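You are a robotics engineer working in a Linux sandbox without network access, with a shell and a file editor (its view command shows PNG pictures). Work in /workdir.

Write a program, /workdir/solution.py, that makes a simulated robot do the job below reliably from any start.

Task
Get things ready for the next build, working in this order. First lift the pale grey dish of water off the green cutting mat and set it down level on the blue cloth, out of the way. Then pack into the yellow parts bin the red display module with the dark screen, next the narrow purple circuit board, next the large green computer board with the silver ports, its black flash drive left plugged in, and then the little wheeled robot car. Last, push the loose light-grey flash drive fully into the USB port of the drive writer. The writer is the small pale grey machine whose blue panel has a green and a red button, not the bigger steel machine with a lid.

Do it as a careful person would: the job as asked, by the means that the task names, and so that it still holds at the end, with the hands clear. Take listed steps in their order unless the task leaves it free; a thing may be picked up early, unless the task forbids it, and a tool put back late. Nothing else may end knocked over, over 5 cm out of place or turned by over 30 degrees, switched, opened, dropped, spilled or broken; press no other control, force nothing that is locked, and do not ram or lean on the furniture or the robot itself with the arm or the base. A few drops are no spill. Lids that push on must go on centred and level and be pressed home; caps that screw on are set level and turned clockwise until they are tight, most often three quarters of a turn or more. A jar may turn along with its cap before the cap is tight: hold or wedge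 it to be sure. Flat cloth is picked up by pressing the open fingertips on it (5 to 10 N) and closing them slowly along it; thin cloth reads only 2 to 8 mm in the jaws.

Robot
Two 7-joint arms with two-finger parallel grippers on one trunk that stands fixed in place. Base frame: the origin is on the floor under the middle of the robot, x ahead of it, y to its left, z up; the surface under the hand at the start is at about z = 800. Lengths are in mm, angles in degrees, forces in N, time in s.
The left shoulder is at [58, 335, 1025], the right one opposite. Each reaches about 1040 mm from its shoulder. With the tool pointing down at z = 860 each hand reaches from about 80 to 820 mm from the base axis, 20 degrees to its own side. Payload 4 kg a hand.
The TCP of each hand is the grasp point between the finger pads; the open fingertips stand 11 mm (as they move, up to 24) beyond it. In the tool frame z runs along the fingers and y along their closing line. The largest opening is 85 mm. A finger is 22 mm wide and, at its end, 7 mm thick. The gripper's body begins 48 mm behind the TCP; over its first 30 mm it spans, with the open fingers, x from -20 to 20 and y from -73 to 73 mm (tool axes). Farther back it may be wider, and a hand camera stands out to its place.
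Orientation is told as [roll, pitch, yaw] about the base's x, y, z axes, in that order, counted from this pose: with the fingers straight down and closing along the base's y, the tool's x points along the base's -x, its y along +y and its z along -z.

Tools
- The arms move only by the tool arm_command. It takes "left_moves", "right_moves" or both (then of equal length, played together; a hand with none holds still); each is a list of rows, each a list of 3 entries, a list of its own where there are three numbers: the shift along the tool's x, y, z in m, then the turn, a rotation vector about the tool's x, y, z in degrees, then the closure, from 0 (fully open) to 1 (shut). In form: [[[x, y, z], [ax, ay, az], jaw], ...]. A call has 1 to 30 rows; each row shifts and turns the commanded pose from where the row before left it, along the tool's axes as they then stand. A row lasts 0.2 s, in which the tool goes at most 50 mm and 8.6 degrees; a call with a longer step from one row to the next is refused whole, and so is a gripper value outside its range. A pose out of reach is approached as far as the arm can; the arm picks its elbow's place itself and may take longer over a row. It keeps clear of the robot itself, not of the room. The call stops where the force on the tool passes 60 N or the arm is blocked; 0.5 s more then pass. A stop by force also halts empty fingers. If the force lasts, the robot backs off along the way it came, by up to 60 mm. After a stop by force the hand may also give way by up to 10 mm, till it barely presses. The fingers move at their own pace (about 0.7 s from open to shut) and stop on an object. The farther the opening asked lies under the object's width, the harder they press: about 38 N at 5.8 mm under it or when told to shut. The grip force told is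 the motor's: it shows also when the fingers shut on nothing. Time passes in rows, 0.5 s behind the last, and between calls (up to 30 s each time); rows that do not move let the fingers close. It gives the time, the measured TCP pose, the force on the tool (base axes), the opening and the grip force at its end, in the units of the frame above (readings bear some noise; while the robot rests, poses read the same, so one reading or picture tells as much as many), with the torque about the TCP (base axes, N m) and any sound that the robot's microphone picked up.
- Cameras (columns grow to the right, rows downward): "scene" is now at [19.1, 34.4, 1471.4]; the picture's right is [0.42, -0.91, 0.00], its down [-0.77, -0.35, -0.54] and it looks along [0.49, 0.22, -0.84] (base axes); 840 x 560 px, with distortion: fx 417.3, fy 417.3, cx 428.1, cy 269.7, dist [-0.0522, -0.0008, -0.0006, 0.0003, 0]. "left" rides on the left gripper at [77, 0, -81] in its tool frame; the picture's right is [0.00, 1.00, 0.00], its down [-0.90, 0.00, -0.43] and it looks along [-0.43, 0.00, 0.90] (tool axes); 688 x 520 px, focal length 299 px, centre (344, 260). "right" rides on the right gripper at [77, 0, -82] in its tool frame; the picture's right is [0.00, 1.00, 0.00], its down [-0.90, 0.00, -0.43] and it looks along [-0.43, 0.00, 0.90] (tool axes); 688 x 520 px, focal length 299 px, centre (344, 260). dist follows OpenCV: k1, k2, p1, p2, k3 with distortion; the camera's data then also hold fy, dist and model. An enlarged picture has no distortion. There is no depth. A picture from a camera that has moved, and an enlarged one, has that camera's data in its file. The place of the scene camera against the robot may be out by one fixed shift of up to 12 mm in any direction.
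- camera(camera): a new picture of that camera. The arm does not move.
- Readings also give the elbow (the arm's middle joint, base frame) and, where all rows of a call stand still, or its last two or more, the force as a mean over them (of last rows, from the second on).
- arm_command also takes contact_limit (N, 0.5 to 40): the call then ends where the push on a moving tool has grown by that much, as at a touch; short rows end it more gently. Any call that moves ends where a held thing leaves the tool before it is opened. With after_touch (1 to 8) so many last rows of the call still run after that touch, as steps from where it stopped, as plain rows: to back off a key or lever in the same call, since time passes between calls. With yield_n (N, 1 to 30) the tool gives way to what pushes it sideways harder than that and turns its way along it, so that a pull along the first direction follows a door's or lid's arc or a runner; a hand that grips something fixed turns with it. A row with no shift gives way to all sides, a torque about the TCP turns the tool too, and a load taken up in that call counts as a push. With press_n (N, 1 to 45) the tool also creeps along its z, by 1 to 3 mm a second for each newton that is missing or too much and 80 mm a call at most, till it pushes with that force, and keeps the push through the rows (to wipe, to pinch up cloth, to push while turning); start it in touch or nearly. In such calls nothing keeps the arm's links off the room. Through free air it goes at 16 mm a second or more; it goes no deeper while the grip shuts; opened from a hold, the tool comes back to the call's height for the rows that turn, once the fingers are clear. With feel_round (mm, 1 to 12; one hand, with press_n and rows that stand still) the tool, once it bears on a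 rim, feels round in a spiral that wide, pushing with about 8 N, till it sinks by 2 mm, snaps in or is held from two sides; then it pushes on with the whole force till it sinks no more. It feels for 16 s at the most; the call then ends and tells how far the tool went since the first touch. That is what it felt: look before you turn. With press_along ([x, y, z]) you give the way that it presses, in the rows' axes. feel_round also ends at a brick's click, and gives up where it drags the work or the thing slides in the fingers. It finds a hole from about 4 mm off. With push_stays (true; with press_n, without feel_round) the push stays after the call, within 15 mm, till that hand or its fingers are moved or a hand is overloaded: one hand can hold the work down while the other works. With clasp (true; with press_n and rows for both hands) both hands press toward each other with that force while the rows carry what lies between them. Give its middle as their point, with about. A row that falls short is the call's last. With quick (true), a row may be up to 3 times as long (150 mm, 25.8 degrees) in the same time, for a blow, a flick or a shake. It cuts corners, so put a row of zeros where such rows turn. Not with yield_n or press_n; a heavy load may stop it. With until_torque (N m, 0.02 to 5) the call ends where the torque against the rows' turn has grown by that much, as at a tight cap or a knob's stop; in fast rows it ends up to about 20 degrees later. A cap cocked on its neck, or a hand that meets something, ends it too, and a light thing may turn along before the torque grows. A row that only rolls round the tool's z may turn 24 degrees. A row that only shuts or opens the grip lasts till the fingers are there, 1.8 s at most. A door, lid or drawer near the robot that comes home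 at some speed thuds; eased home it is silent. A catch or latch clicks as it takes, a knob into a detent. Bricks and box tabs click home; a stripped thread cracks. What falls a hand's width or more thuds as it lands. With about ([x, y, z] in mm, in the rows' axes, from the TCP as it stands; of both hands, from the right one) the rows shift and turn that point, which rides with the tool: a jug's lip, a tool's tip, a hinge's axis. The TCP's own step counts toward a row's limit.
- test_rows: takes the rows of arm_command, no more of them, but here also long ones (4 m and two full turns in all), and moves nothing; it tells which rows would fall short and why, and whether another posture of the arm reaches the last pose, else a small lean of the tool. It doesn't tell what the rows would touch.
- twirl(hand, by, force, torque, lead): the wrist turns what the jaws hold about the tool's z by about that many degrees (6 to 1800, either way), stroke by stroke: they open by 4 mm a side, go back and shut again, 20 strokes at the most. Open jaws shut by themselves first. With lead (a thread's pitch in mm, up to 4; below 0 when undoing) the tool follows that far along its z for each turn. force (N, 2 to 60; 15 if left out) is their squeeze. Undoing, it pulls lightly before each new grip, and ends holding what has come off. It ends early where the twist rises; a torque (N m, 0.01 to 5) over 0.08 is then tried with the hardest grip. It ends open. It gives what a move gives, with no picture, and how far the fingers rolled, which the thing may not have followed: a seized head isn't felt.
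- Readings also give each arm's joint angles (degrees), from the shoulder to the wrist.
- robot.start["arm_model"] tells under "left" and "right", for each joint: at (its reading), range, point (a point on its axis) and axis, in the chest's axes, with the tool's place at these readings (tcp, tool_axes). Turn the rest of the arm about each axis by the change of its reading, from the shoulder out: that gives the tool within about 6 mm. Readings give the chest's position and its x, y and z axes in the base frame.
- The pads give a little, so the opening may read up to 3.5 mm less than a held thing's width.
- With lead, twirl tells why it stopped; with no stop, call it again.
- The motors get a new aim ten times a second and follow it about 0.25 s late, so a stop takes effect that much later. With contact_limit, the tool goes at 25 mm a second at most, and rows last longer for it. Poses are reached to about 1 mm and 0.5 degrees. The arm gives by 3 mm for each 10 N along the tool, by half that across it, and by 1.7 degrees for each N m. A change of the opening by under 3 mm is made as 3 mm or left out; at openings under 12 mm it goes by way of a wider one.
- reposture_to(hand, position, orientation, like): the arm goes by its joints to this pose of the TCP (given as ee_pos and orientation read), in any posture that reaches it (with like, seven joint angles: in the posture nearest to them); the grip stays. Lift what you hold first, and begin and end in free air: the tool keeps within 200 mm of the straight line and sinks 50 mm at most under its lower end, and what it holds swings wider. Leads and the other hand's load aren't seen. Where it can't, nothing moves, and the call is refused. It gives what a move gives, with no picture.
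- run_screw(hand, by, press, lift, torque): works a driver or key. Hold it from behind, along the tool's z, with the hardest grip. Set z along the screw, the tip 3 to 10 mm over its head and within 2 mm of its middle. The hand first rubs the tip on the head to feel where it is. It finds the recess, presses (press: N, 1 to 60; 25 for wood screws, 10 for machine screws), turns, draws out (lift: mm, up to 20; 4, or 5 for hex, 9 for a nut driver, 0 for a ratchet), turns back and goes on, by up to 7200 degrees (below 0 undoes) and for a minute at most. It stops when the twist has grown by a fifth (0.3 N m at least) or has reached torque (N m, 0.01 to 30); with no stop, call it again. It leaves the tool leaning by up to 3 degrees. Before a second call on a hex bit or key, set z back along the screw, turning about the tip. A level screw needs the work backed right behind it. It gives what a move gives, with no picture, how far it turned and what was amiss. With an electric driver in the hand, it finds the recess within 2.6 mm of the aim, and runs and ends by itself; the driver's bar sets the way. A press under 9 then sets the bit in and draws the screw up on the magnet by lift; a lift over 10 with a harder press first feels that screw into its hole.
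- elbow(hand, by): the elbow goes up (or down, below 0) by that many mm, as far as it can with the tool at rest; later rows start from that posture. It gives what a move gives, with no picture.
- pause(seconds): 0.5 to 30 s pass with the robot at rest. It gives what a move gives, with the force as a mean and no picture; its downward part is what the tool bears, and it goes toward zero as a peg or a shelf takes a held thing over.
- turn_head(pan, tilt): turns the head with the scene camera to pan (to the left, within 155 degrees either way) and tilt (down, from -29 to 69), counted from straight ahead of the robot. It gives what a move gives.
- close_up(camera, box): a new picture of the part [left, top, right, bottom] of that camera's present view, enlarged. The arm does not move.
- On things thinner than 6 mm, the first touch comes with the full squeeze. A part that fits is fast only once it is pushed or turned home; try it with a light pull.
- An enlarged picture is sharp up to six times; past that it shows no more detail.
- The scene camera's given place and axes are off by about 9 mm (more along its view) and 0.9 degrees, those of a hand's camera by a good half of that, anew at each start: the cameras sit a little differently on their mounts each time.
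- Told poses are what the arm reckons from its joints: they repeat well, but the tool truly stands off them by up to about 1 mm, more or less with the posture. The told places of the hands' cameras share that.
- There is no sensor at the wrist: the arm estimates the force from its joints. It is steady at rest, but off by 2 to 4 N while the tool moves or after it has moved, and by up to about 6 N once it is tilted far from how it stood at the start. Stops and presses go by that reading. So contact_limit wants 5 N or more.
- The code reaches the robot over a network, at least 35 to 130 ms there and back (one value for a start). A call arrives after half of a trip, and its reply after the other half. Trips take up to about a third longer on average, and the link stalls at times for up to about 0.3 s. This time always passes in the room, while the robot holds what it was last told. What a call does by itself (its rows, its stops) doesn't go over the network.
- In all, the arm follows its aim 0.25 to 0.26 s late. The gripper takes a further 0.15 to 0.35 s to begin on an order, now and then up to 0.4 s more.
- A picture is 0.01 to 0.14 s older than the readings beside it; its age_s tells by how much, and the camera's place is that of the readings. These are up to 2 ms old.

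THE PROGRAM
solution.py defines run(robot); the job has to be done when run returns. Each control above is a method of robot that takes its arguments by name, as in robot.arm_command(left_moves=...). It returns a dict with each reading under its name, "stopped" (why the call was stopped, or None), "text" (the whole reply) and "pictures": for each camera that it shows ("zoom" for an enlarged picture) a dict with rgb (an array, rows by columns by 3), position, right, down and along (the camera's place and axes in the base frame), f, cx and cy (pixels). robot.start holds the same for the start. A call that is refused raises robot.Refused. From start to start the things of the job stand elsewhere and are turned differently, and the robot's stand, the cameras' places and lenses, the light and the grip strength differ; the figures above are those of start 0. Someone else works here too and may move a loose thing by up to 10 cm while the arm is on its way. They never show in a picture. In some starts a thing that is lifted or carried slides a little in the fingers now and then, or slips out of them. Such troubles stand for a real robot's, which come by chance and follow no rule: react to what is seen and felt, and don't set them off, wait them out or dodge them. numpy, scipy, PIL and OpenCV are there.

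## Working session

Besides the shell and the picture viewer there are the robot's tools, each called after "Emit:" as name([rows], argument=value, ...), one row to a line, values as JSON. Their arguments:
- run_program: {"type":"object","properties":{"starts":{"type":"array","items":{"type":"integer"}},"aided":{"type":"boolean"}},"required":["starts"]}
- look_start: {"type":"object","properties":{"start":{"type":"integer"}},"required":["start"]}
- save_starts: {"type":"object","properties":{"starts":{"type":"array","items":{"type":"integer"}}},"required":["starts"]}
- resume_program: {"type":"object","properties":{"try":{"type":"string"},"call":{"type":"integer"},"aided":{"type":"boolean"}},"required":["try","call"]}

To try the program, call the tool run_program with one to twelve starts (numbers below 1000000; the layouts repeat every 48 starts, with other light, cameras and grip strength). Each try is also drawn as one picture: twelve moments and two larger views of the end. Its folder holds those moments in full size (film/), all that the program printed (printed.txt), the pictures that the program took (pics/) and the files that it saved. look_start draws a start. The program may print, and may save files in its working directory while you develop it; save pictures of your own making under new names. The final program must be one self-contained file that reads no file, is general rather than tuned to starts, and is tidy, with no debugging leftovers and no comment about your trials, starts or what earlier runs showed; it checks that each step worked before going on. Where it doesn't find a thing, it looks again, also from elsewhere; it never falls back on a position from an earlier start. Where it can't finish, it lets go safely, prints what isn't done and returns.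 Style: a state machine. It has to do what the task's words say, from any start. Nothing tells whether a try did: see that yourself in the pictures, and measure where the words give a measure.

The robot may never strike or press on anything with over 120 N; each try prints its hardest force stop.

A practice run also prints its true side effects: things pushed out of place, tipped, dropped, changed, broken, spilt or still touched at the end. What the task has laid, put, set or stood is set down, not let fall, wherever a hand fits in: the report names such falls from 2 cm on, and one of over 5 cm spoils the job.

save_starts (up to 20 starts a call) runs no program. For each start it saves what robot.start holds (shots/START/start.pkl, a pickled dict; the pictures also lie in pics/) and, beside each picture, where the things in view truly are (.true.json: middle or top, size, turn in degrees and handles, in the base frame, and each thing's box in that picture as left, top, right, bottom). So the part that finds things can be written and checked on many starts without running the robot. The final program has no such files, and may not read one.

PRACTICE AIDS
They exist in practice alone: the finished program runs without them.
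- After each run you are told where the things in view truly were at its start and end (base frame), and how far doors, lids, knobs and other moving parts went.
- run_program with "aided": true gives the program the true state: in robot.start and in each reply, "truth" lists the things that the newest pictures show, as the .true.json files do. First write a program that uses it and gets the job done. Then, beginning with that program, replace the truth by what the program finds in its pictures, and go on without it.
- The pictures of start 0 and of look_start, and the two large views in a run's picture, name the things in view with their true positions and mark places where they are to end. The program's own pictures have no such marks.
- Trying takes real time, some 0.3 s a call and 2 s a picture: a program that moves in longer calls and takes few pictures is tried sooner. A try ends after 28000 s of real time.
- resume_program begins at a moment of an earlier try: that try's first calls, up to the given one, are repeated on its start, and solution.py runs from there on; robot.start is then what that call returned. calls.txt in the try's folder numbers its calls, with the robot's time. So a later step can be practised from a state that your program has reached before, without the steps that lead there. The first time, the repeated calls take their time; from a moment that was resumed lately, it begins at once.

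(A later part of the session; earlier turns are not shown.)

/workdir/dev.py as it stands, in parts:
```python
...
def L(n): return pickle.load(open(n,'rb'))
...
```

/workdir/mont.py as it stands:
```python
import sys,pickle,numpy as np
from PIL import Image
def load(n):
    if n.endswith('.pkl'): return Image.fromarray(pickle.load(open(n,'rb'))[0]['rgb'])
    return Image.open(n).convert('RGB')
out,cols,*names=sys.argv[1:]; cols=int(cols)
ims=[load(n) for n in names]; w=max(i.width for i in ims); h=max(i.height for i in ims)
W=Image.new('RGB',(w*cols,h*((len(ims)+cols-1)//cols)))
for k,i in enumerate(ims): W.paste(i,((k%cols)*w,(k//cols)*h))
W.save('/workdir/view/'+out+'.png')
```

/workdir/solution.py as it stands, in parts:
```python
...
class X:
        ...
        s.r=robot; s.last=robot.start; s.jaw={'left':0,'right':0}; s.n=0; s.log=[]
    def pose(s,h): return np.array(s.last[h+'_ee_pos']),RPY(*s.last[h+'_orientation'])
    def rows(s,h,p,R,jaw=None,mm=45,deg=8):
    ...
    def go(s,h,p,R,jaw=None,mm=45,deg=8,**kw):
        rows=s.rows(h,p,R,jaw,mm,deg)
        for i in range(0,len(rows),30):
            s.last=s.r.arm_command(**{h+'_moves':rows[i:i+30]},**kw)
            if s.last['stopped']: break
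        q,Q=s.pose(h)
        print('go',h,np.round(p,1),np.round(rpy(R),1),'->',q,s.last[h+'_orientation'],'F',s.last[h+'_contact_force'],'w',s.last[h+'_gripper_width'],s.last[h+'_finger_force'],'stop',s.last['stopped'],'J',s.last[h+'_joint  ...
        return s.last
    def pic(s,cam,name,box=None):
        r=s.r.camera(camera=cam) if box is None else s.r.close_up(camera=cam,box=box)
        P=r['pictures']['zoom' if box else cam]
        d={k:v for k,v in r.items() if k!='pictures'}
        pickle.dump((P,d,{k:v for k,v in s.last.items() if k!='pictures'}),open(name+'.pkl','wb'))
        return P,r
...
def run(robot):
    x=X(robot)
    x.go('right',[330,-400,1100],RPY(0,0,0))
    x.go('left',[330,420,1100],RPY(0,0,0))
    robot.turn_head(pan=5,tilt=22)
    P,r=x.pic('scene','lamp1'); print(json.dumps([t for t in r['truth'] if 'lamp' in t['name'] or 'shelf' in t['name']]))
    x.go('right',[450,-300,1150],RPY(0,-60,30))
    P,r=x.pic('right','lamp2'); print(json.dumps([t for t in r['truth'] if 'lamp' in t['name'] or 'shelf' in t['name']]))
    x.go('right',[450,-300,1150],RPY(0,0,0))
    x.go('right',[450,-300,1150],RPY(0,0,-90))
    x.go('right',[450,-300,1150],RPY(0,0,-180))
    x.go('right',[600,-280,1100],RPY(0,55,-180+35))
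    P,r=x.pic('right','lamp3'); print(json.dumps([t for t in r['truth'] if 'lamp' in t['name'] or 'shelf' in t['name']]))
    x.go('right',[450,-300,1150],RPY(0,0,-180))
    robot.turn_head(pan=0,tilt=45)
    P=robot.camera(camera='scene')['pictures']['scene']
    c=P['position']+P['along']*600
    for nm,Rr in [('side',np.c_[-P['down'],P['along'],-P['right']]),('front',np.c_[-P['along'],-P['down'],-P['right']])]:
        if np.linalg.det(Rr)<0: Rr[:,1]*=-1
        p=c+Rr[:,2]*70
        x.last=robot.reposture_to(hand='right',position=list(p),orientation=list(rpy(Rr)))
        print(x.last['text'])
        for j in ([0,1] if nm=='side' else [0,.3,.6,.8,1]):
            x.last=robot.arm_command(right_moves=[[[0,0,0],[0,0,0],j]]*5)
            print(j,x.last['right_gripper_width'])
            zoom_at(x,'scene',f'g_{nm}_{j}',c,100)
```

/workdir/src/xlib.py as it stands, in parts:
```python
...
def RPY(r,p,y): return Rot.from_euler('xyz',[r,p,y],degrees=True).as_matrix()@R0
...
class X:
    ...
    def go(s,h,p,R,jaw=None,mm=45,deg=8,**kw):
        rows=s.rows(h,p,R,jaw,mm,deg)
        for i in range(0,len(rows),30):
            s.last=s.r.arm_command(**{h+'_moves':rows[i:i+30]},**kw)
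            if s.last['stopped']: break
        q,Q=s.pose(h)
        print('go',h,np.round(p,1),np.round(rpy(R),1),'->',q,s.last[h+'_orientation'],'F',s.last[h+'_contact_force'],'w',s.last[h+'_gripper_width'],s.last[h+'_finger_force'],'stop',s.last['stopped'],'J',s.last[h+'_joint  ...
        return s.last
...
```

```bash
cd /workdir
cat > src/kin0.py <<'E'
import numpy as np
from scipy.spatial.transform import Rotation as Rot
class Chain:
    def __init__(s,model,start):
        A=np.array(start['chest axes']).T; o=np.array(start['chest position'])
        s.at=np.array(model['at']); s.lim=np.array(model['range'])
        s.pts=np.array(model['point'])@A.T+o; ax=np.array(model['axis'])@A.T; s.ax=ax/np.linalg.norm(ax,axis=1)[:,None]
        s.tcp=A@model['tcp']+o; s.R=Rot.from_matrix(A@np.array(model['tool_axes']).T).as_matrix()
    def fk(s,q):
        R=np.eye(3);t=np.zeros(3);P=[];Ax=[]
        Rs=Rot.from_rotvec(s.ax*np.radians(q-s.at)[:,None]).as_matrix()
        for i in range(7):
            P.append(R@s.pts[i]+t);Ax.append(R@s.ax[i])
            t=t+R@(s.pts[i]-Rs[i]@s.pts[i]);R=R@Rs[i]
        return R@s.tcp+t,R@s.R,np.array(P),np.array(Ax)
    def step(s,q,p,R,W=np.ones(7)):
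        for _ in range(4):
            p0,Ra,P,Ax=s.fk(q)
            J=np.r_[np.cross(Ax,p0-P).T/300,Ax.T]
            e=np.r_[(p-p0)/300,Rot.from_matrix(R@Ra.T).as_rotvec()]
            q=q+np.degrees(W*(J.T@np.linalg.solve((J*W)@J.T+1e-4*np.eye(6),e)))
        return q
E
python3 - <<'E'
from dev import *
from kin0 import *
import re
st=L('shots/0/start.pkl')
C={h:Chain(st['arm_model'][h],st) for h in ['left','right']}
for run in ['004','005','006']:
  q={h:np.array(st[h+'_joint angles']) for h in C}
  for l in open(f'runs/{run}_start0/printed.txt'):
    m=re.match(r'go (\w+) \[(.*?)\] \[(.*?)\] -> \[(.*?)\] \[(.*?)\].* J \[(.*?)\]',l)
    if not m: continue
    h=m[1]; f=lambda s:np.array([float(x) for x in s.replace(',',' ').split()])
    p,R,J=f(m[4]),RPY(*f(m[5])),f(m[6]); c=C[h]
    pe,Re,P,_=c.fk(J)
    p0,Ra,_,_=c.fk(q[h]); rv=Rot.from_matrix(Ra.T@R).as_rotvec(); x=q[h]
    for k in range(1,31): x=c.step(x,p0+(p-p0)*k/30,Ra@Rot.from_rotvec(rv*k/30).as_matrix())
    print(h,p,'fkerr',np.round(np.linalg.norm(pe-p),1),'short',np.round(np.linalg.norm(p-f(m[2]))),'pred-real',np.round(x-J),'elbow',np.round(P[3]))
    q[h]=J
E
```

```text
left [ 379.6  330.4 1129.8] fkerr 0.3 short 1.0 pred-real [25. -3. 29.  1. -4. -0.  4.] elbow [  67.  364. 1444.]
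right [620.2  31.5 960.4] fkerr 0.5 short 2.0 pred-real [ 0. -0.  0.  0. -0. -0.  0.] elbow [ 384. -173. 1242.]
right [ 699.8 -190.5  930.6] fkerr 1.1 short 1.0 pred-real [-0.  0. -0.  0.  0. -0. -0.] elbow [ 409. -315. 1260.]
right [786.8  18.8 954.3] fkerr 1.1 short 34.0 pred-real [ 0.  1. -2. -2.  2.  1.  1.] elbow [ 411. -138. 1155.]
right [ 449.  -299.7 1099.3] fkerr 0.5 short 1.0 pred-real [-6.  1. -8. -0.  2.  0. -2.] elbow [ 141. -354. 1437.]
right [ 399.8 -300.5 1100.5] fkerr 0.3 short 1.0 pred-real [ 0. -0.  0.  0.  0. -0.  0.] elbow [  91. -348. 1444.]
left [625.5 189.7 974.4] fkerr 0.5 short 80.0 pred-real [ -2.   1. -15.  -0.  13.   1.  -3.] elbow [ 431.  279. 1217.]
left [682.5 183.8 954.9] fkerr 1.1 short 82.0 pred-real [-0. -0.  5.  0. -5. -0.  0.] elbow [ 450.  256. 1164.]
left [619.3 174.6 908.5] fkerr 0.8 short 1.0 pred-real [ 4. -0.  6.  0. -6. -2.  5.] elbow [ 251.  267. 1394.]
left [670.3 224.9 908.1] fkerr 1.0 short 57.0 pred-real [  0. -27.  37.   0. -39. -34.  18.] elbow [ 377.  604. 1070.]
left [669.  226.1 908.1] fkerr 0.7 short 115.0 pred-real [-3. -6.  9. -0. -7. -9.  1.] elbow [ 390.  592. 1023.]
left [472.  194.8 902.2] fkerr 0.2 short 1.0 pred-real [-1. -2.  1. -0. -0. -2. -1.] elbow [ 450.  453. 1126.]
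left [639.9 194.8 928.6] fkerr 0.3 short 1.0 pred-real [  2.   7. -14.   0.  13.   9.  -2.] elbow [ 446.  428. 1162.]
left [705.6  49.3 930.5] fkerr 0.6 short 39.0 pred-real [-0. -0. -6.  1.  6. -0. -1.] elbow [ 433.  178. 1148.]
left [652.5  91.6 908.5] fkerr 0.4 short 23.0 pred-real [ -6. -14.  24.  -0. -21. -21.   2.] elbow [ 465.  445. 1012.]
left [560.2  14.8 903.7] fkerr 0.5 short 1.0 pred-real [ 1.  2. -3. -0.  3.  3.  2.] elbow [ 478.  299. 1065.]
left [889.7  89.6 932.3] fkerr 0.9 short 3.0 pred-real [  1.   4. -12.   0.  11.   5.   2.] elbow [ 474.  347. 1098.]
left [ 449.3  301.3 1096.5] fkerr 0.6 short 4.0 pred-real [  8.  14. -18.   0.  13.  16. -15.] elbow [ 255.  541. 1332.]
right [ 765.1 -229.8  902.1] fkerr 0.7 short 5.0 pred-real [-0. -0.  1.  1. -1. -1. -0.] elbow [ 463. -281. 1137.]
right [ 461.1 -194.6 1049.4] fkerr 0.4 short 1.0 pred-real [ 0. -0.  1.  0. -0. -0.  0.] elbow [ 192. -343. 1424.]
right [ 449.4  -50.8 1099.9] fkerr 0.6 short 1.0 pred-real [ 0. -0.  1. -0. -0. -0.  0.] elbow [ 237. -283. 1404.]
left [ 448.6  205.  1146.7] fkerr 0.6 short 6.0 pred-real [-25.  -9.  33.  -1. -19. -30.  18.] elbow [441. 504. 979.]
right [ 448.4  -49.2 1099.3] fkerr 0.4 short 2.0 pred-real [  5. -27.  58.   0. -41. -25.  28.] elbow [ 410. -323. 1259.]
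right [ 447.7  -49.3 1098.6] fkerr 0.7 short 3.0 pred-real [ 0.  0. -0. -0.  0.  0.  0.] elbow [ 410. -325. 1259.]
right [ 330.9 -399.3 1100.6] fkerr 0.5 short 1.0 pred-real [ 52. -41. 102.   1. -34. -14.  50.] elbow [  76. -578. 1365.]
left [ 330.1  419.9 1100.3] fkerr 0.3 short 0.0 pred-real [ 45. -33.  84.   1. -29.  -8.  41.] elbow [  33.  529. 1395.]
right [ 449.1 -299.4 1149.9] fkerr 0.2 short 1.0 pred-real [ 0.  0. -0. -0.  0.  0. -0.] elbow [  46. -690. 1244.]
right [ 449.4 -301.1 1150. ] fkerr 0.5 short 1.0 pred-real [ 0.  0. -1. -0.  0.  0. -0.] elbow [ 208. -490. 1385.]
right [ 450.2 -299.8 1149.5] fkerr 0.2 short 1.0 pred-real [-1.  0. -2. -0.  1.  0. -1.] elbow [ 163. -420. 1423.]
right [ 450.5 -299.9 1149.6] fkerr 0.4 short 1.0 pred-real [-1.  0. -1. -0.  0. -0. -0.] elbow [ 147. -380. 1433.]
right [ 599.8 -280.9 1100.3] fkerr 0.4 short 1.0 pred-real [  7.  -7.  13.   0. -21.   6.  18.] elbow [ 114. -502. 1405.]
right [ 450.4 -300.  1150.3] fkerr 0.7 short 0.0 pred-real [-4.  1. -6. -0.  2.  0. -2.] elbow [ 146. -382. 1433.]
```

```bash
cd /workdir; cat > src/a_base.py <<'E'
import itertools

import cv2
import numpy as np
from scipy.optimize import least_squares
from scipy.spatial.transform import Rotation

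BENCH = 800.0
UP = np.array([0.0, 0.0, 1.0])
FINGERS_DOWN = np.diag([-1.0, 1.0, -1.0])


class Trouble(Exception):
    """A step did not go as planned; the state machine decides what comes next."""


# ---------------------------------------------------------------- poses (4 x 4 matrices)

def pose(position=(0, 0, 0), axes=np.eye(3)):
    result = np.eye(4)
    result[:3, :3] = axes
    result[:3, 3] = position
    return result


def turn(vector):
    """Rotation matrix of a rotation vector in degrees."""
    return Rotation.from_rotvec(vector, degrees=True).as_matrix()


def turn_between(a, b):
    """Rotation vector in degrees, in a's own axes, that leads from pose a to pose b."""
    return Rotation.from_matrix(a[:3, :3].T @ b[:3, :3]).as_rotvec(degrees=True)


def upright(x, y, z, yaw):
    return pose((x, y, z), turn((0, 0, yaw)))


def heading(p):
    return np.degrees(np.arctan2(p[1, 0], p[0, 0]))


def apply(p, points):
    return np.asarray(points, float) @ p[:3, :3].T + p[:3, 3]


def inverse(p):
    return pose(-p[:3, :3].T @ p[:3, 3], p[:3, :3].T)


def shifted(p, offset):
    """The pose moved along the base axes."""
    return pose(p[:3, 3] + offset, p[:3, :3])


def nudged(p, delta):
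    """The pose moved along and turned about its own axes by a six-vector."""
    return p @ pose(delta[:3], turn(delta[3:]))


def distance(a, b):
    return np.linalg.norm(a[:3, 3] - b[:3, 3])


def angle(a, b):
    return np.linalg.norm(turn_between(a, b))


def unit(vector):
    return vector / np.linalg.norm(vector, axis=-1, keepdims=True)


def tool_axes(yaw, lean=0.0, toward=0.0):
    """Fingers down, turned by yaw, then leaned so that they point toward a compass direction."""
    hinge = np.array([np.sin(np.radians(toward)), -np.cos(np.radians(toward)), 0.0])
    return turn(lean * hinge) @ turn((0, 0, yaw)) @ FINGERS_DOWN


def blend(a, b, step, step_deg, long_way=False):
    """Evenly spaced poses on the straight way from a (left out) to b."""
    rotation = turn_between(a, b)
    size = np.linalg.norm(rotation)
    if long_way and size > 1:
        rotation *= (size - 360) / size
    count = int(max(1, np.ceil(distance(a, b) / step), np.ceil(np.linalg.norm(rotation) / step_deg)))
    return [pose(a[:3, 3] + t * (b[:3, 3] - a[:3, 3]), a[:3, :3] @ turn(t * rotation))
            for t in np.arange(1, count + 1) / count]


# ---------------------------------------------------------------- pictures

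class View:
    """One picture with its camera; `correction` mends the camera's told pose."""

    def __init__(self, picture, correction=np.eye(4)):
        self.rgb = np.asarray(picture["rgb"])
        axes = np.column_stack([picture["right"], picture["down"], picture["along"]])
        self.told = pose(picture["position"], Rotation.from_matrix(axes).as_matrix())
        self.pose = self.told @ correction
        self.focal = np.array([picture["f"], picture.get("fy", picture["f"])])
        self.centre = np.array([picture["cx"], picture["cy"]]) - 0.5
        self.dist = np.array(picture.get("dist", np.zeros(5)), float)

    def project(self, points):
        local = apply(inverse(self.pose), points)
        depth = np.maximum(local[..., 2], 1e-3)
        x, y = np.clip(local[..., 0] / depth, -2, 2), np.clip(local[..., 1] / depth, -2, 2)
        k1, k2, p1, p2, k3 = self.dist
        r = x * x + y * y
        radial = 1 + r * (k1 + r * (k2 + r * k3))
        bent = np.stack([x * radial + 2 * p1 * x * y + p2 * (r + 2 * x * x),
                         y * radial + p1 * (r + 2 * y * y) + 2 * p2 * x * y], axis=-1)
        return bent * self.focal + self.centre

    def rays(self, pixels):
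        flat = (np.asarray(pixels, float).reshape(-1, 1, 2) - self.centre) / self.focal
        flat = cv2.undistortPoints(flat, np.eye(3), self.dist).reshape(-1, 2)
        return unit(np.column_stack([flat, np.ones(len(flat))])) @ self.pose[:3, :3].T

    def at_height(self, pixels, z):
        """Where the rays through these pixels meet the level plane at height z."""
        rays = self.rays(pixels)
        return self.pose[:3, 3] + rays * ((z - self.pose[2, 3]) / np.minimum(rays[:, 2:], -1e-3))

    def holds(self, pixels, margin=1):
        size = np.array(self.rgb.shape[1::-1])
        return np.all((pixels >= margin) & (pixels <= size - 1 - margin), axis=-1)

    def flatten(self, frame, half, scale):
        """The picture laid onto the x-y plane of a frame (columns along x, rows along y)."""
        xs, ys = (np.arange(-h, h + 1e-6, 1 / scale) for h in np.broadcast_to(half, 2))
        grid = np.stack([*np.meshgrid(xs, ys), np.zeros((len(ys), len(xs)))], axis=-1)
        pixels = self.project(apply(frame, grid)).astype(np.float32)
        source = self.rgb
        surplus = self.focal[0] / distance(self.pose, frame) / scale
        if surplus > 1.5:
            source = cv2.GaussianBlur(source, (0, 0), 0.4 * surplus)
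        flat = cv2.remap(source, pixels[..., 0], pixels[..., 1], cv2.INTER_LINEAR)
        return flat, self.holds(pixels)


def crossing(origins, rays, seen):
    """Least-squares meeting points of rays (views x points x 3), and each ray's miss."""
    across = (np.eye(3) - rays[..., :, None] * rays[..., None, :]) * seen[..., None, None]
    pull = np.einsum("vpij,vj->pi", across, origins)
    points = np.linalg.solve(across.sum(axis=0) + 1e-9 * np.eye(3), pull[..., None])[..., 0]
    return points, np.einsum("vpij,vpj->vpi", across, points - origins[:, None])


def shared_marks(views, frame, half=230, scale=1.2):
    """Rays, in each camera's own axes, to marks on the bench that several views show."""
    sift = cv2.SIFT_create(1500, contrastThreshold=0.015)
    found = []
    for view in views:
        flat, inside = view.flatten(frame, half, scale)
        inside = cv2.erode(inside.astype(np.uint8), np.ones((15, 15), np.uint8))
        keys, codes = sift.detectAndCompute(cv2.cvtColor(flat, cv2.COLOR_RGB2GRAY), inside)
        if len(keys) < 20:
            raise Trouble("a picture shows too little of the bench")
        found.append((np.array([key.pt for key in keys]) / scale - half, codes))
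    first, first_codes = found[0]
    rays = np.zeros((len(views), len(first), 3))
    seen = np.zeros((len(views), len(first)), bool)
    for k, (view, (places, codes)) in enumerate(zip(views, found)):
        unlike = np.sqrt(np.maximum((first_codes ** 2).sum(1)[:, None] + (codes ** 2).sum(1)
                                    - 2 * first_codes @ codes.T, 0))
        unlike[np.linalg.norm(first[:, None] - places, axis=2) > 45] = 1e4
        best = np.argsort(unlike, axis=1)[:, :2]
        nearest, second = np.take_along_axis(unlike, best, axis=1).T
        seen[k] = nearest < np.minimum(0.72 * second, 300)
        points = apply(frame, np.column_stack([places[best[:, 0]], np.zeros(len(first))]))
        rays[k] = unit(apply(inverse(view.pose), points))
    keep = seen.sum(axis=0) >= min(3, len(views))
    return rays[:, keep], seen[:, keep]


def calibrate(views, frame):
    """The correction of a hand camera's mount under which its views agree, and their scatter."""
    rays, seen = shared_marks(views, frame)

    def misses(delta):
        cameras = np.array([nudged(view.told, delta) for view in views])
        world = np.einsum("vij,vpj->vpi", cameras[:, :3, :3], rays)
        return crossing(cameras[:, :3, 3], world, seen)[1]

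    delta = np.zeros(6)
    for limit in (5.0, 2.5, 1.5):
        if seen.shape[1] < 25:
            raise Trouble("too few marks to calibrate a hand camera")
        delta = least_squares(lambda d: np.r_[misses(d)[seen].ravel(), d * ([0.05] * 3 + [0.5] * 3)],
                              delta, loss="soft_l1", f_scale=limit / 4).x
        good = np.linalg.norm(misses(delta), axis=2).max(axis=0) < limit
        rays, seen = rays[:, good], seen[:, good]
    return nudged(np.eye(4), delta), np.sqrt((misses(delta)[seen] ** 2).sum(axis=1).mean())

E
cat > src/b_arm.py <<'E'

# ---------------------------------------------------------------- the arm's kinematics

class Chain:
    """Joint model of one arm, used to foresee reach, joint limits and where the links go."""

    def __init__(self, model, chest):
        self.at = np.array(model["at"])
        self.limits = np.array(model["range"])
        self.points = apply(chest, model["point"])
        self.axes = unit(np.array(model["axis"]) @ chest[:3, :3].T)
        axes = Rotation.from_matrix(np.array(model["tool_axes"]).T).as_matrix()
        self.tool = chest @ pose(model["tcp"], axes)
        self.shoulder = self.points[1]
        self.hand_length = np.linalg.norm(self.points[5] - self.tool[:3, 3])
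        self.span = np.linalg.norm(np.diff(self.points[1:6:2], axis=0), axis=1).sum()

    def forward(self, joints):
        """Tool pose, and a point on and the direction of each joint axis."""
        moved, points, axes = np.eye(4), [], []
        for point, axis, spin in zip(self.points, self.axes, turn(self.axes * (joints - self.at)[:, None])):
            points.append(apply(moved, point))
            axes.append(moved[:3, :3] @ axis)
            moved = moved @ pose(point - spin @ point, spin)
        return moved @ self.tool, np.array(points), np.array(axes)

    def track(self, joints, target, rounds=2, raise_elbow=0.0):
        """Smallest joint change that brings the tool to a nearby target."""
        for _ in range(rounds):
            tool, points, axes = self.forward(joints)
            jacobian = np.vstack([np.cross(axes, tool[:3, 3] - points).T / 300, axes.T])
            error = np.r_[(target[:3, 3] - tool[:3, 3]) / 300,
                          tool[:3, :3] @ np.radians(turn_between(tool, target))]
            solver = jacobian.T @ np.linalg.inv(jacobian @ jacobian.T + 2e-4 * np.eye(6))
            wish = np.r_[np.cross(axes[:3], points[3] - points[:3])[:, 2], np.zeros(4)] * raise_elbow / 400
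            change = solver @ error + wish - solver @ jacobian @ wish
            joints = joints + np.degrees(change / max(1.0, np.abs(change).max() / 0.5))
        return joints

    def slack(self, target):
        """How many mm the arm is short of being stretched out, with the tool at this pose."""
        wrist = target[:3, 3] - self.hand_length * target[:3, 2]
        return self.span - np.linalg.norm(wrist - self.shoulder)

    def leeway(self, joints):
        """Degrees to the nearest joint limit; the elbow's stretch is judged by slack instead."""
        room = np.minimum(joints - self.limits[:, 0], self.limits[:, 1] - joints)
        room[[0, 2, 4, 6]] -= 12
        room[3] = self.limits[3, 1] - joints[3]
        return room.min()

    def posture(self, target):
        """Joint angles for a tool pose with the elbow up, or None where there are none."""
        if self.slack(target) < 4:
            return None
        joints = self.track(np.array([0.0, 35, 0, 70, 0, 70, 0]), target, 12)
        joints = self.track(self.track(joints, target, 12, raise_elbow=0.8), target)
        options = []
        for flip_shoulder, flip_wrist in itertools.product((0, 1), repeat=2):
            option = joints + 180 * np.array([flip_shoulder, 0, flip_shoulder, 0, flip_wrist, 0, flip_wrist])
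            option[[1, 5]] *= [1 - 2 * flip_shoulder, 1 - 2 * flip_wrist]
            options.append((option + 180) % 360 - 180)
        joints = max(options, key=lambda q: 3 * min(self.leeway(q), 15) - 0.1 * np.abs(q[[0, 2, 4]]).sum())
        tool = self.forward(joints)[0]
        reached = distance(tool, target) < 3 and angle(tool, target) < 1
        return joints if reached and self.leeway(joints) > 0 else None


# ---------------------------------------------------------------- the robot

class Link:
    """The robot, and the newest readings it gave."""

    def __init__(self, robot):
        self.robot = robot
        self.readings = dict(robot.start)

    def call(self, name, **arguments):
        try:
            reply = getattr(self.robot, name)(**arguments)
        except self.robot.Refused as refusal:
            raise Trouble(f"{name} was refused: {refusal}") from refusal
        self.readings.update(reply)
        return reply


class Camera:
    def __init__(self, link, name):
        self.link, self.name = link, name
        self.correction = np.eye(4)
        self.last = View(link.readings["pictures"][name])

    def picture(self):
        self.last = View(self.link.call("camera", camera=self.name)["pictures"][self.name], self.correction)
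        return self.last

    def close_up(self, points):
        """An enlarged picture of the part of the view that holds these points."""
        size = np.array(self.last.rgb.shape[1::-1])
        pixels = self.last.project(points)
        low, high = np.clip(pixels.min(axis=0), 0, size), np.clip(pixels.max(axis=0), 0, size)
        half = size / 2 * np.clip(((high - low) / size).max(), 1 / 6, 0.95)
        middle = np.clip((low + high) / 2, half, size - half)
        box = [int(round(v)) for v in (*(middle - half), *(middle + half))]
        return View(self.link.call("close_up", camera=self.name, box=box)["pictures"]["zoom"], self.correction)


class Arm:
    def __init__(self, link, side):
        self.link, self.side = link, side
        self.sign = 1 if side == "left" else -1
        chest = pose(link.readings["chest position"], np.array(link.readings["chest axes"]).T)
        self.chain = Chain(link.readings["arm_model"][side], chest)
        self.camera = Camera(link, side)
        self.mount = inverse(self.pose) @ self.camera.last.told
        self.closure = 0.0

    def read(self, name):
        return np.array(self.link.readings[f"{self.side}_{name}"], float)

    @property
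    def pose(self):
        axes = Rotation.from_euler("xyz", self.read("orientation"), degrees=True).as_matrix()
        return pose(self.read("ee_pos"), axes @ FINGERS_DOWN)

    @property
    def joints(self):
        return self.read("joint angles")

    @property
    def width(self):
        return float(self.read("gripper_width"))

    def send(self, rows, **options):
        """Play rows of (shift in mm, turn in degrees); tells why they were stopped, if they were."""
        rows = [[[float(v) / 1000 for v in shift], [float(v) for v in spin], self.closure] for shift, spin in rows]
        for first in range(0, len(rows), 30):
            reply = self.link.call("arm_command", **{f"{self.side}_moves": rows[first:first + 30]}, **options)
            if reply["stopped"]:
                return reply["stopped"]
        return None

    def follow(self, poses, rest=2, **options):
        rows = [(apply(inverse(a), b[:3, 3]), turn_between(a, b)) for a, b in zip([self.pose, *poses], poses)]
        return self.send(rows + [(np.zeros(3), np.zeros(3))] * rest, **options)

    def line(self, target, step=40, step_deg=8, **options):
        return self.follow(blend(self.pose, target, step, step_deg), **options)

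    def set_width(self, width):
        self.closure = float(np.clip(1 - width / 85, 0, 1))
        self.follow([], rest=4)
        return self.width

    def reposture(self, target, joints):
        orientation = Rotation.from_matrix(target[:3, :3] @ FINGERS_DOWN).as_euler("xyz", degrees=True)
        return self.link.call("reposture_to", hand=self.side, position=target[:3, 3].tolist(),
                              orientation=orientation.tolist(), like=joints.tolist())["stopped"]

    def facing(self, point, axes, span):
        """The tool pose with these axes whose camera looks straight at a point from a distance."""
        return pose(point - axes @ apply(self.mount, (0, 0, span)), axes)

    def close_up(self, points):
        self.camera.last.pose = self.pose @ self.mount @ self.camera.correction
        return self.camera.close_up(points)

E
cat > src/x4.py <<'E'
import pickle,time
def keep(name,v): pickle.dump(v.__dict__,open(name+'.pkl','wb'))
def ball(c,r): return np.array(c)+r*np.r_[np.eye(3),-np.eye(3)]
def go(a,T,rep=False):
    q=a.chain.posture(T)
    t=time.time()
    st=a.reposture(T,q) if rep else a.line(T)
    if rep: a.line(T)
    print(a.side,np.round(T[:3,3]),'err',np.round(a.pose[:3,3]-T[:3,3],1),round(angle(a.pose,T),2),st,'q',None if q is None else np.round(q),a.joints,a.read('elbow'),round(time.time()-t,1))
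def run(robot):
    link=Link(robot); A={s:Arm(link,s) for s in ('left','right')}
    home=lambda a:pose((330,a.sign*380,1080),tool_axes(180))
    for a in A.values(): go(a,home(a),True)
    for a in A.values():
        c=np.array([540,a.sign*20+20,805.]); vs=[]
        for yaw,lean,tow in [(180,20,0),(105,15,-90),(100,30,60),(180,40,0),(260,30,-60),(255,15,90),(180,-5,0)]:
            go(a,a.facing(c,tool_axes(yaw,lean,tow),290))
            vs.append(a.camera.picture()); keep(f'cal_{a.side}_{len(vs)}',vs[-1])
        t=time.time()
        a.camera.correction,sc=calibrate(vs,upright(*c,0))
        print('CAL',a.side,np.round(a.camera.correction[:3,3],2),np.round(turn_between(np.eye(4),a.camera.correction),2),sc,time.time()-t)
        go(a,home(a))
        keep('fing_'+a.side,a.close_up(apply(a.pose,[[0,-55,20],[0,55,-20]])))
E
cat src/a_base.py src/b_arm.py src/x4.py > solution.py; python3 - <<'E'
import pickle,time,numpy as np
exec(open('solution.py').read())
st=pickle.load(open('shots/0/start.pkl','rb'))
class R: start=st
link=Link(R)
for s in ('left','right'):
    a=Arm(link,s); print(a.chain.span,a.chain.hand_length,np.round(a.mount,3))
    c=np.array([540,a.sign*20+20,805.])
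    for yaw,lean,tow in [(180,20,0),(105,15,-90),(100,30,60),(180,40,0),(260,30,-60),(255,15,90),(180,-5,0)]:
        T=a.facing(c,tool_axes(yaw,lean,tow),290); t=time.time(); q=a.chain.posture(T)
        print(s,np.round(T[:3,3]),round(a.chain.slack(T)),None if q is None else (np.round(q),np.round(a.chain.forward(q)[1][[3,5]]).tolist()),round(time.time()-t,3))
E
```

```text
735.1017925548565 309.50032310162135 [[ 1.00e-03 -9.02e-01 -4.31e-01  7.81e+01]
 [ 1.00e+00  1.00e-03  0.00e+00 -1.20e+00]
 [-0.00e+00 -4.31e-01  9.02e-01 -8.21e+01]
 [ 0.00e+00  0.00e+00  0.00e+00  1.00e+00]]
left [523.  39. 990.] 204 (array([ 40.,  24.,   2.,  90.,  15.,  51., -47.]), [[195.0, 222.0, 1408.0], [417.0, 39.0, 1281.0]]) 0.008
left [551.  42. 990.] 137 (array([ 18.,  34.,  -8.,  73., -10.,  68.,  54.]), [[283.0, 262.0, 1375.0], [551.0, 123.0, 1289.0]]) 0.008
left [505. -80. 942.] 48 (array([56., 55., -1., 44., 27., 94., 23.]), [[260.0, 47.0, 1264.0], [427.0, -214.0, 1210.0]]) 0.006
left [460.  39. 973.] 331 (array([ 64.,  17.,  12., 116.,  56.,  34., -98.]), [[120.0, 218.0, 1426.0], [262.0, 39.0, 1210.0]]) 0.007
left [507. 160. 943.] 317 (array([  6.,  19.,   1., 113., -43.,  37., -53.]), [[198.0, 321.0, 1422.0], [429.0, 294.0, 1211.0]]) 0.007
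left [553.  37. 990.] 58 (array([  40.,   46.,    8.,   48.,    7.,   94., -109.]), [[297.0, 138.0, 1314.0], [553.0, -43.0, 1289.0]]) 0.007
left [602.  39. 980.] 40 (array([ 28.,  51.,   2.,  40.,  -4.,  94., -26.]), [[351.0, 184.0, 1292.0], [629.0, 39.0, 1288.0]]) 0.007
735.1409300909613 309.5018255197297 [[ 1.0000e-03 -9.0300e-01 -4.3000e-01  7.5642e+01]
 [ 1.0000e+00  1.0000e-03  1.0000e-03  2.4200e-01]
 [-1.0000e-03 -4.3000e-01  9.0300e-01 -8.1268e+01]
 [ 0.0000e+00  0.0000e+00  0.0000e+00  1.0000e+00]]
right [524.   1. 991.] 181 (array([ 44.,  28.,   2.,  84.,  15.,  54., -50.]), [[204.0, -199.0, 1398.0], [419.0, 1.0, 1282.0]]) 0.007
right [553.   1. 992.] 37 (array([  42.,   51.,    9.,   39.,    5.,  100., -111.]), [[306.0, -113.0, 1288.0], [553.0, 81.0, 1291.0]]) 0.007
right [ 506. -122.  943.] 314 (array([ 12.,  20.,   1., 112., -42.,  35., -59.]), [[201.0, -307.0, 1421.0], [429.0, -256.0, 1211.0]]) 0.006
right [461.   1. 975.] 301 (array([ 66.,  21.,  11., 110.,  52.,  38., -97.]), [[125.0, -194.0, 1418.0], [263.0, 1.0, 1212.0]]) 0.005
right [505. 122. 942.] 14 (array([ 58.,  64.,  -1.,  26.,  28., 104.,  25.]), [[267.0, -14.0, 1210.0], [428.0, 256.0, 1211.0]]) 0.006
right [552.  -1. 992.] 121 (array([ 23.,  36.,  -7.,  68., -10.,  69.,  49.]), [[290.0, -238.0, 1365.0], [552.0, -81.0, 1291.0]]) 0.006
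right [605.   1. 981.] 22 (array([ 30.,  56.,   2.,  30.,  -4.,  99., -30.]), [[362.0, -159.0, 1263.0], [632.0, 1.0, 1289.0]]) 0.006
```

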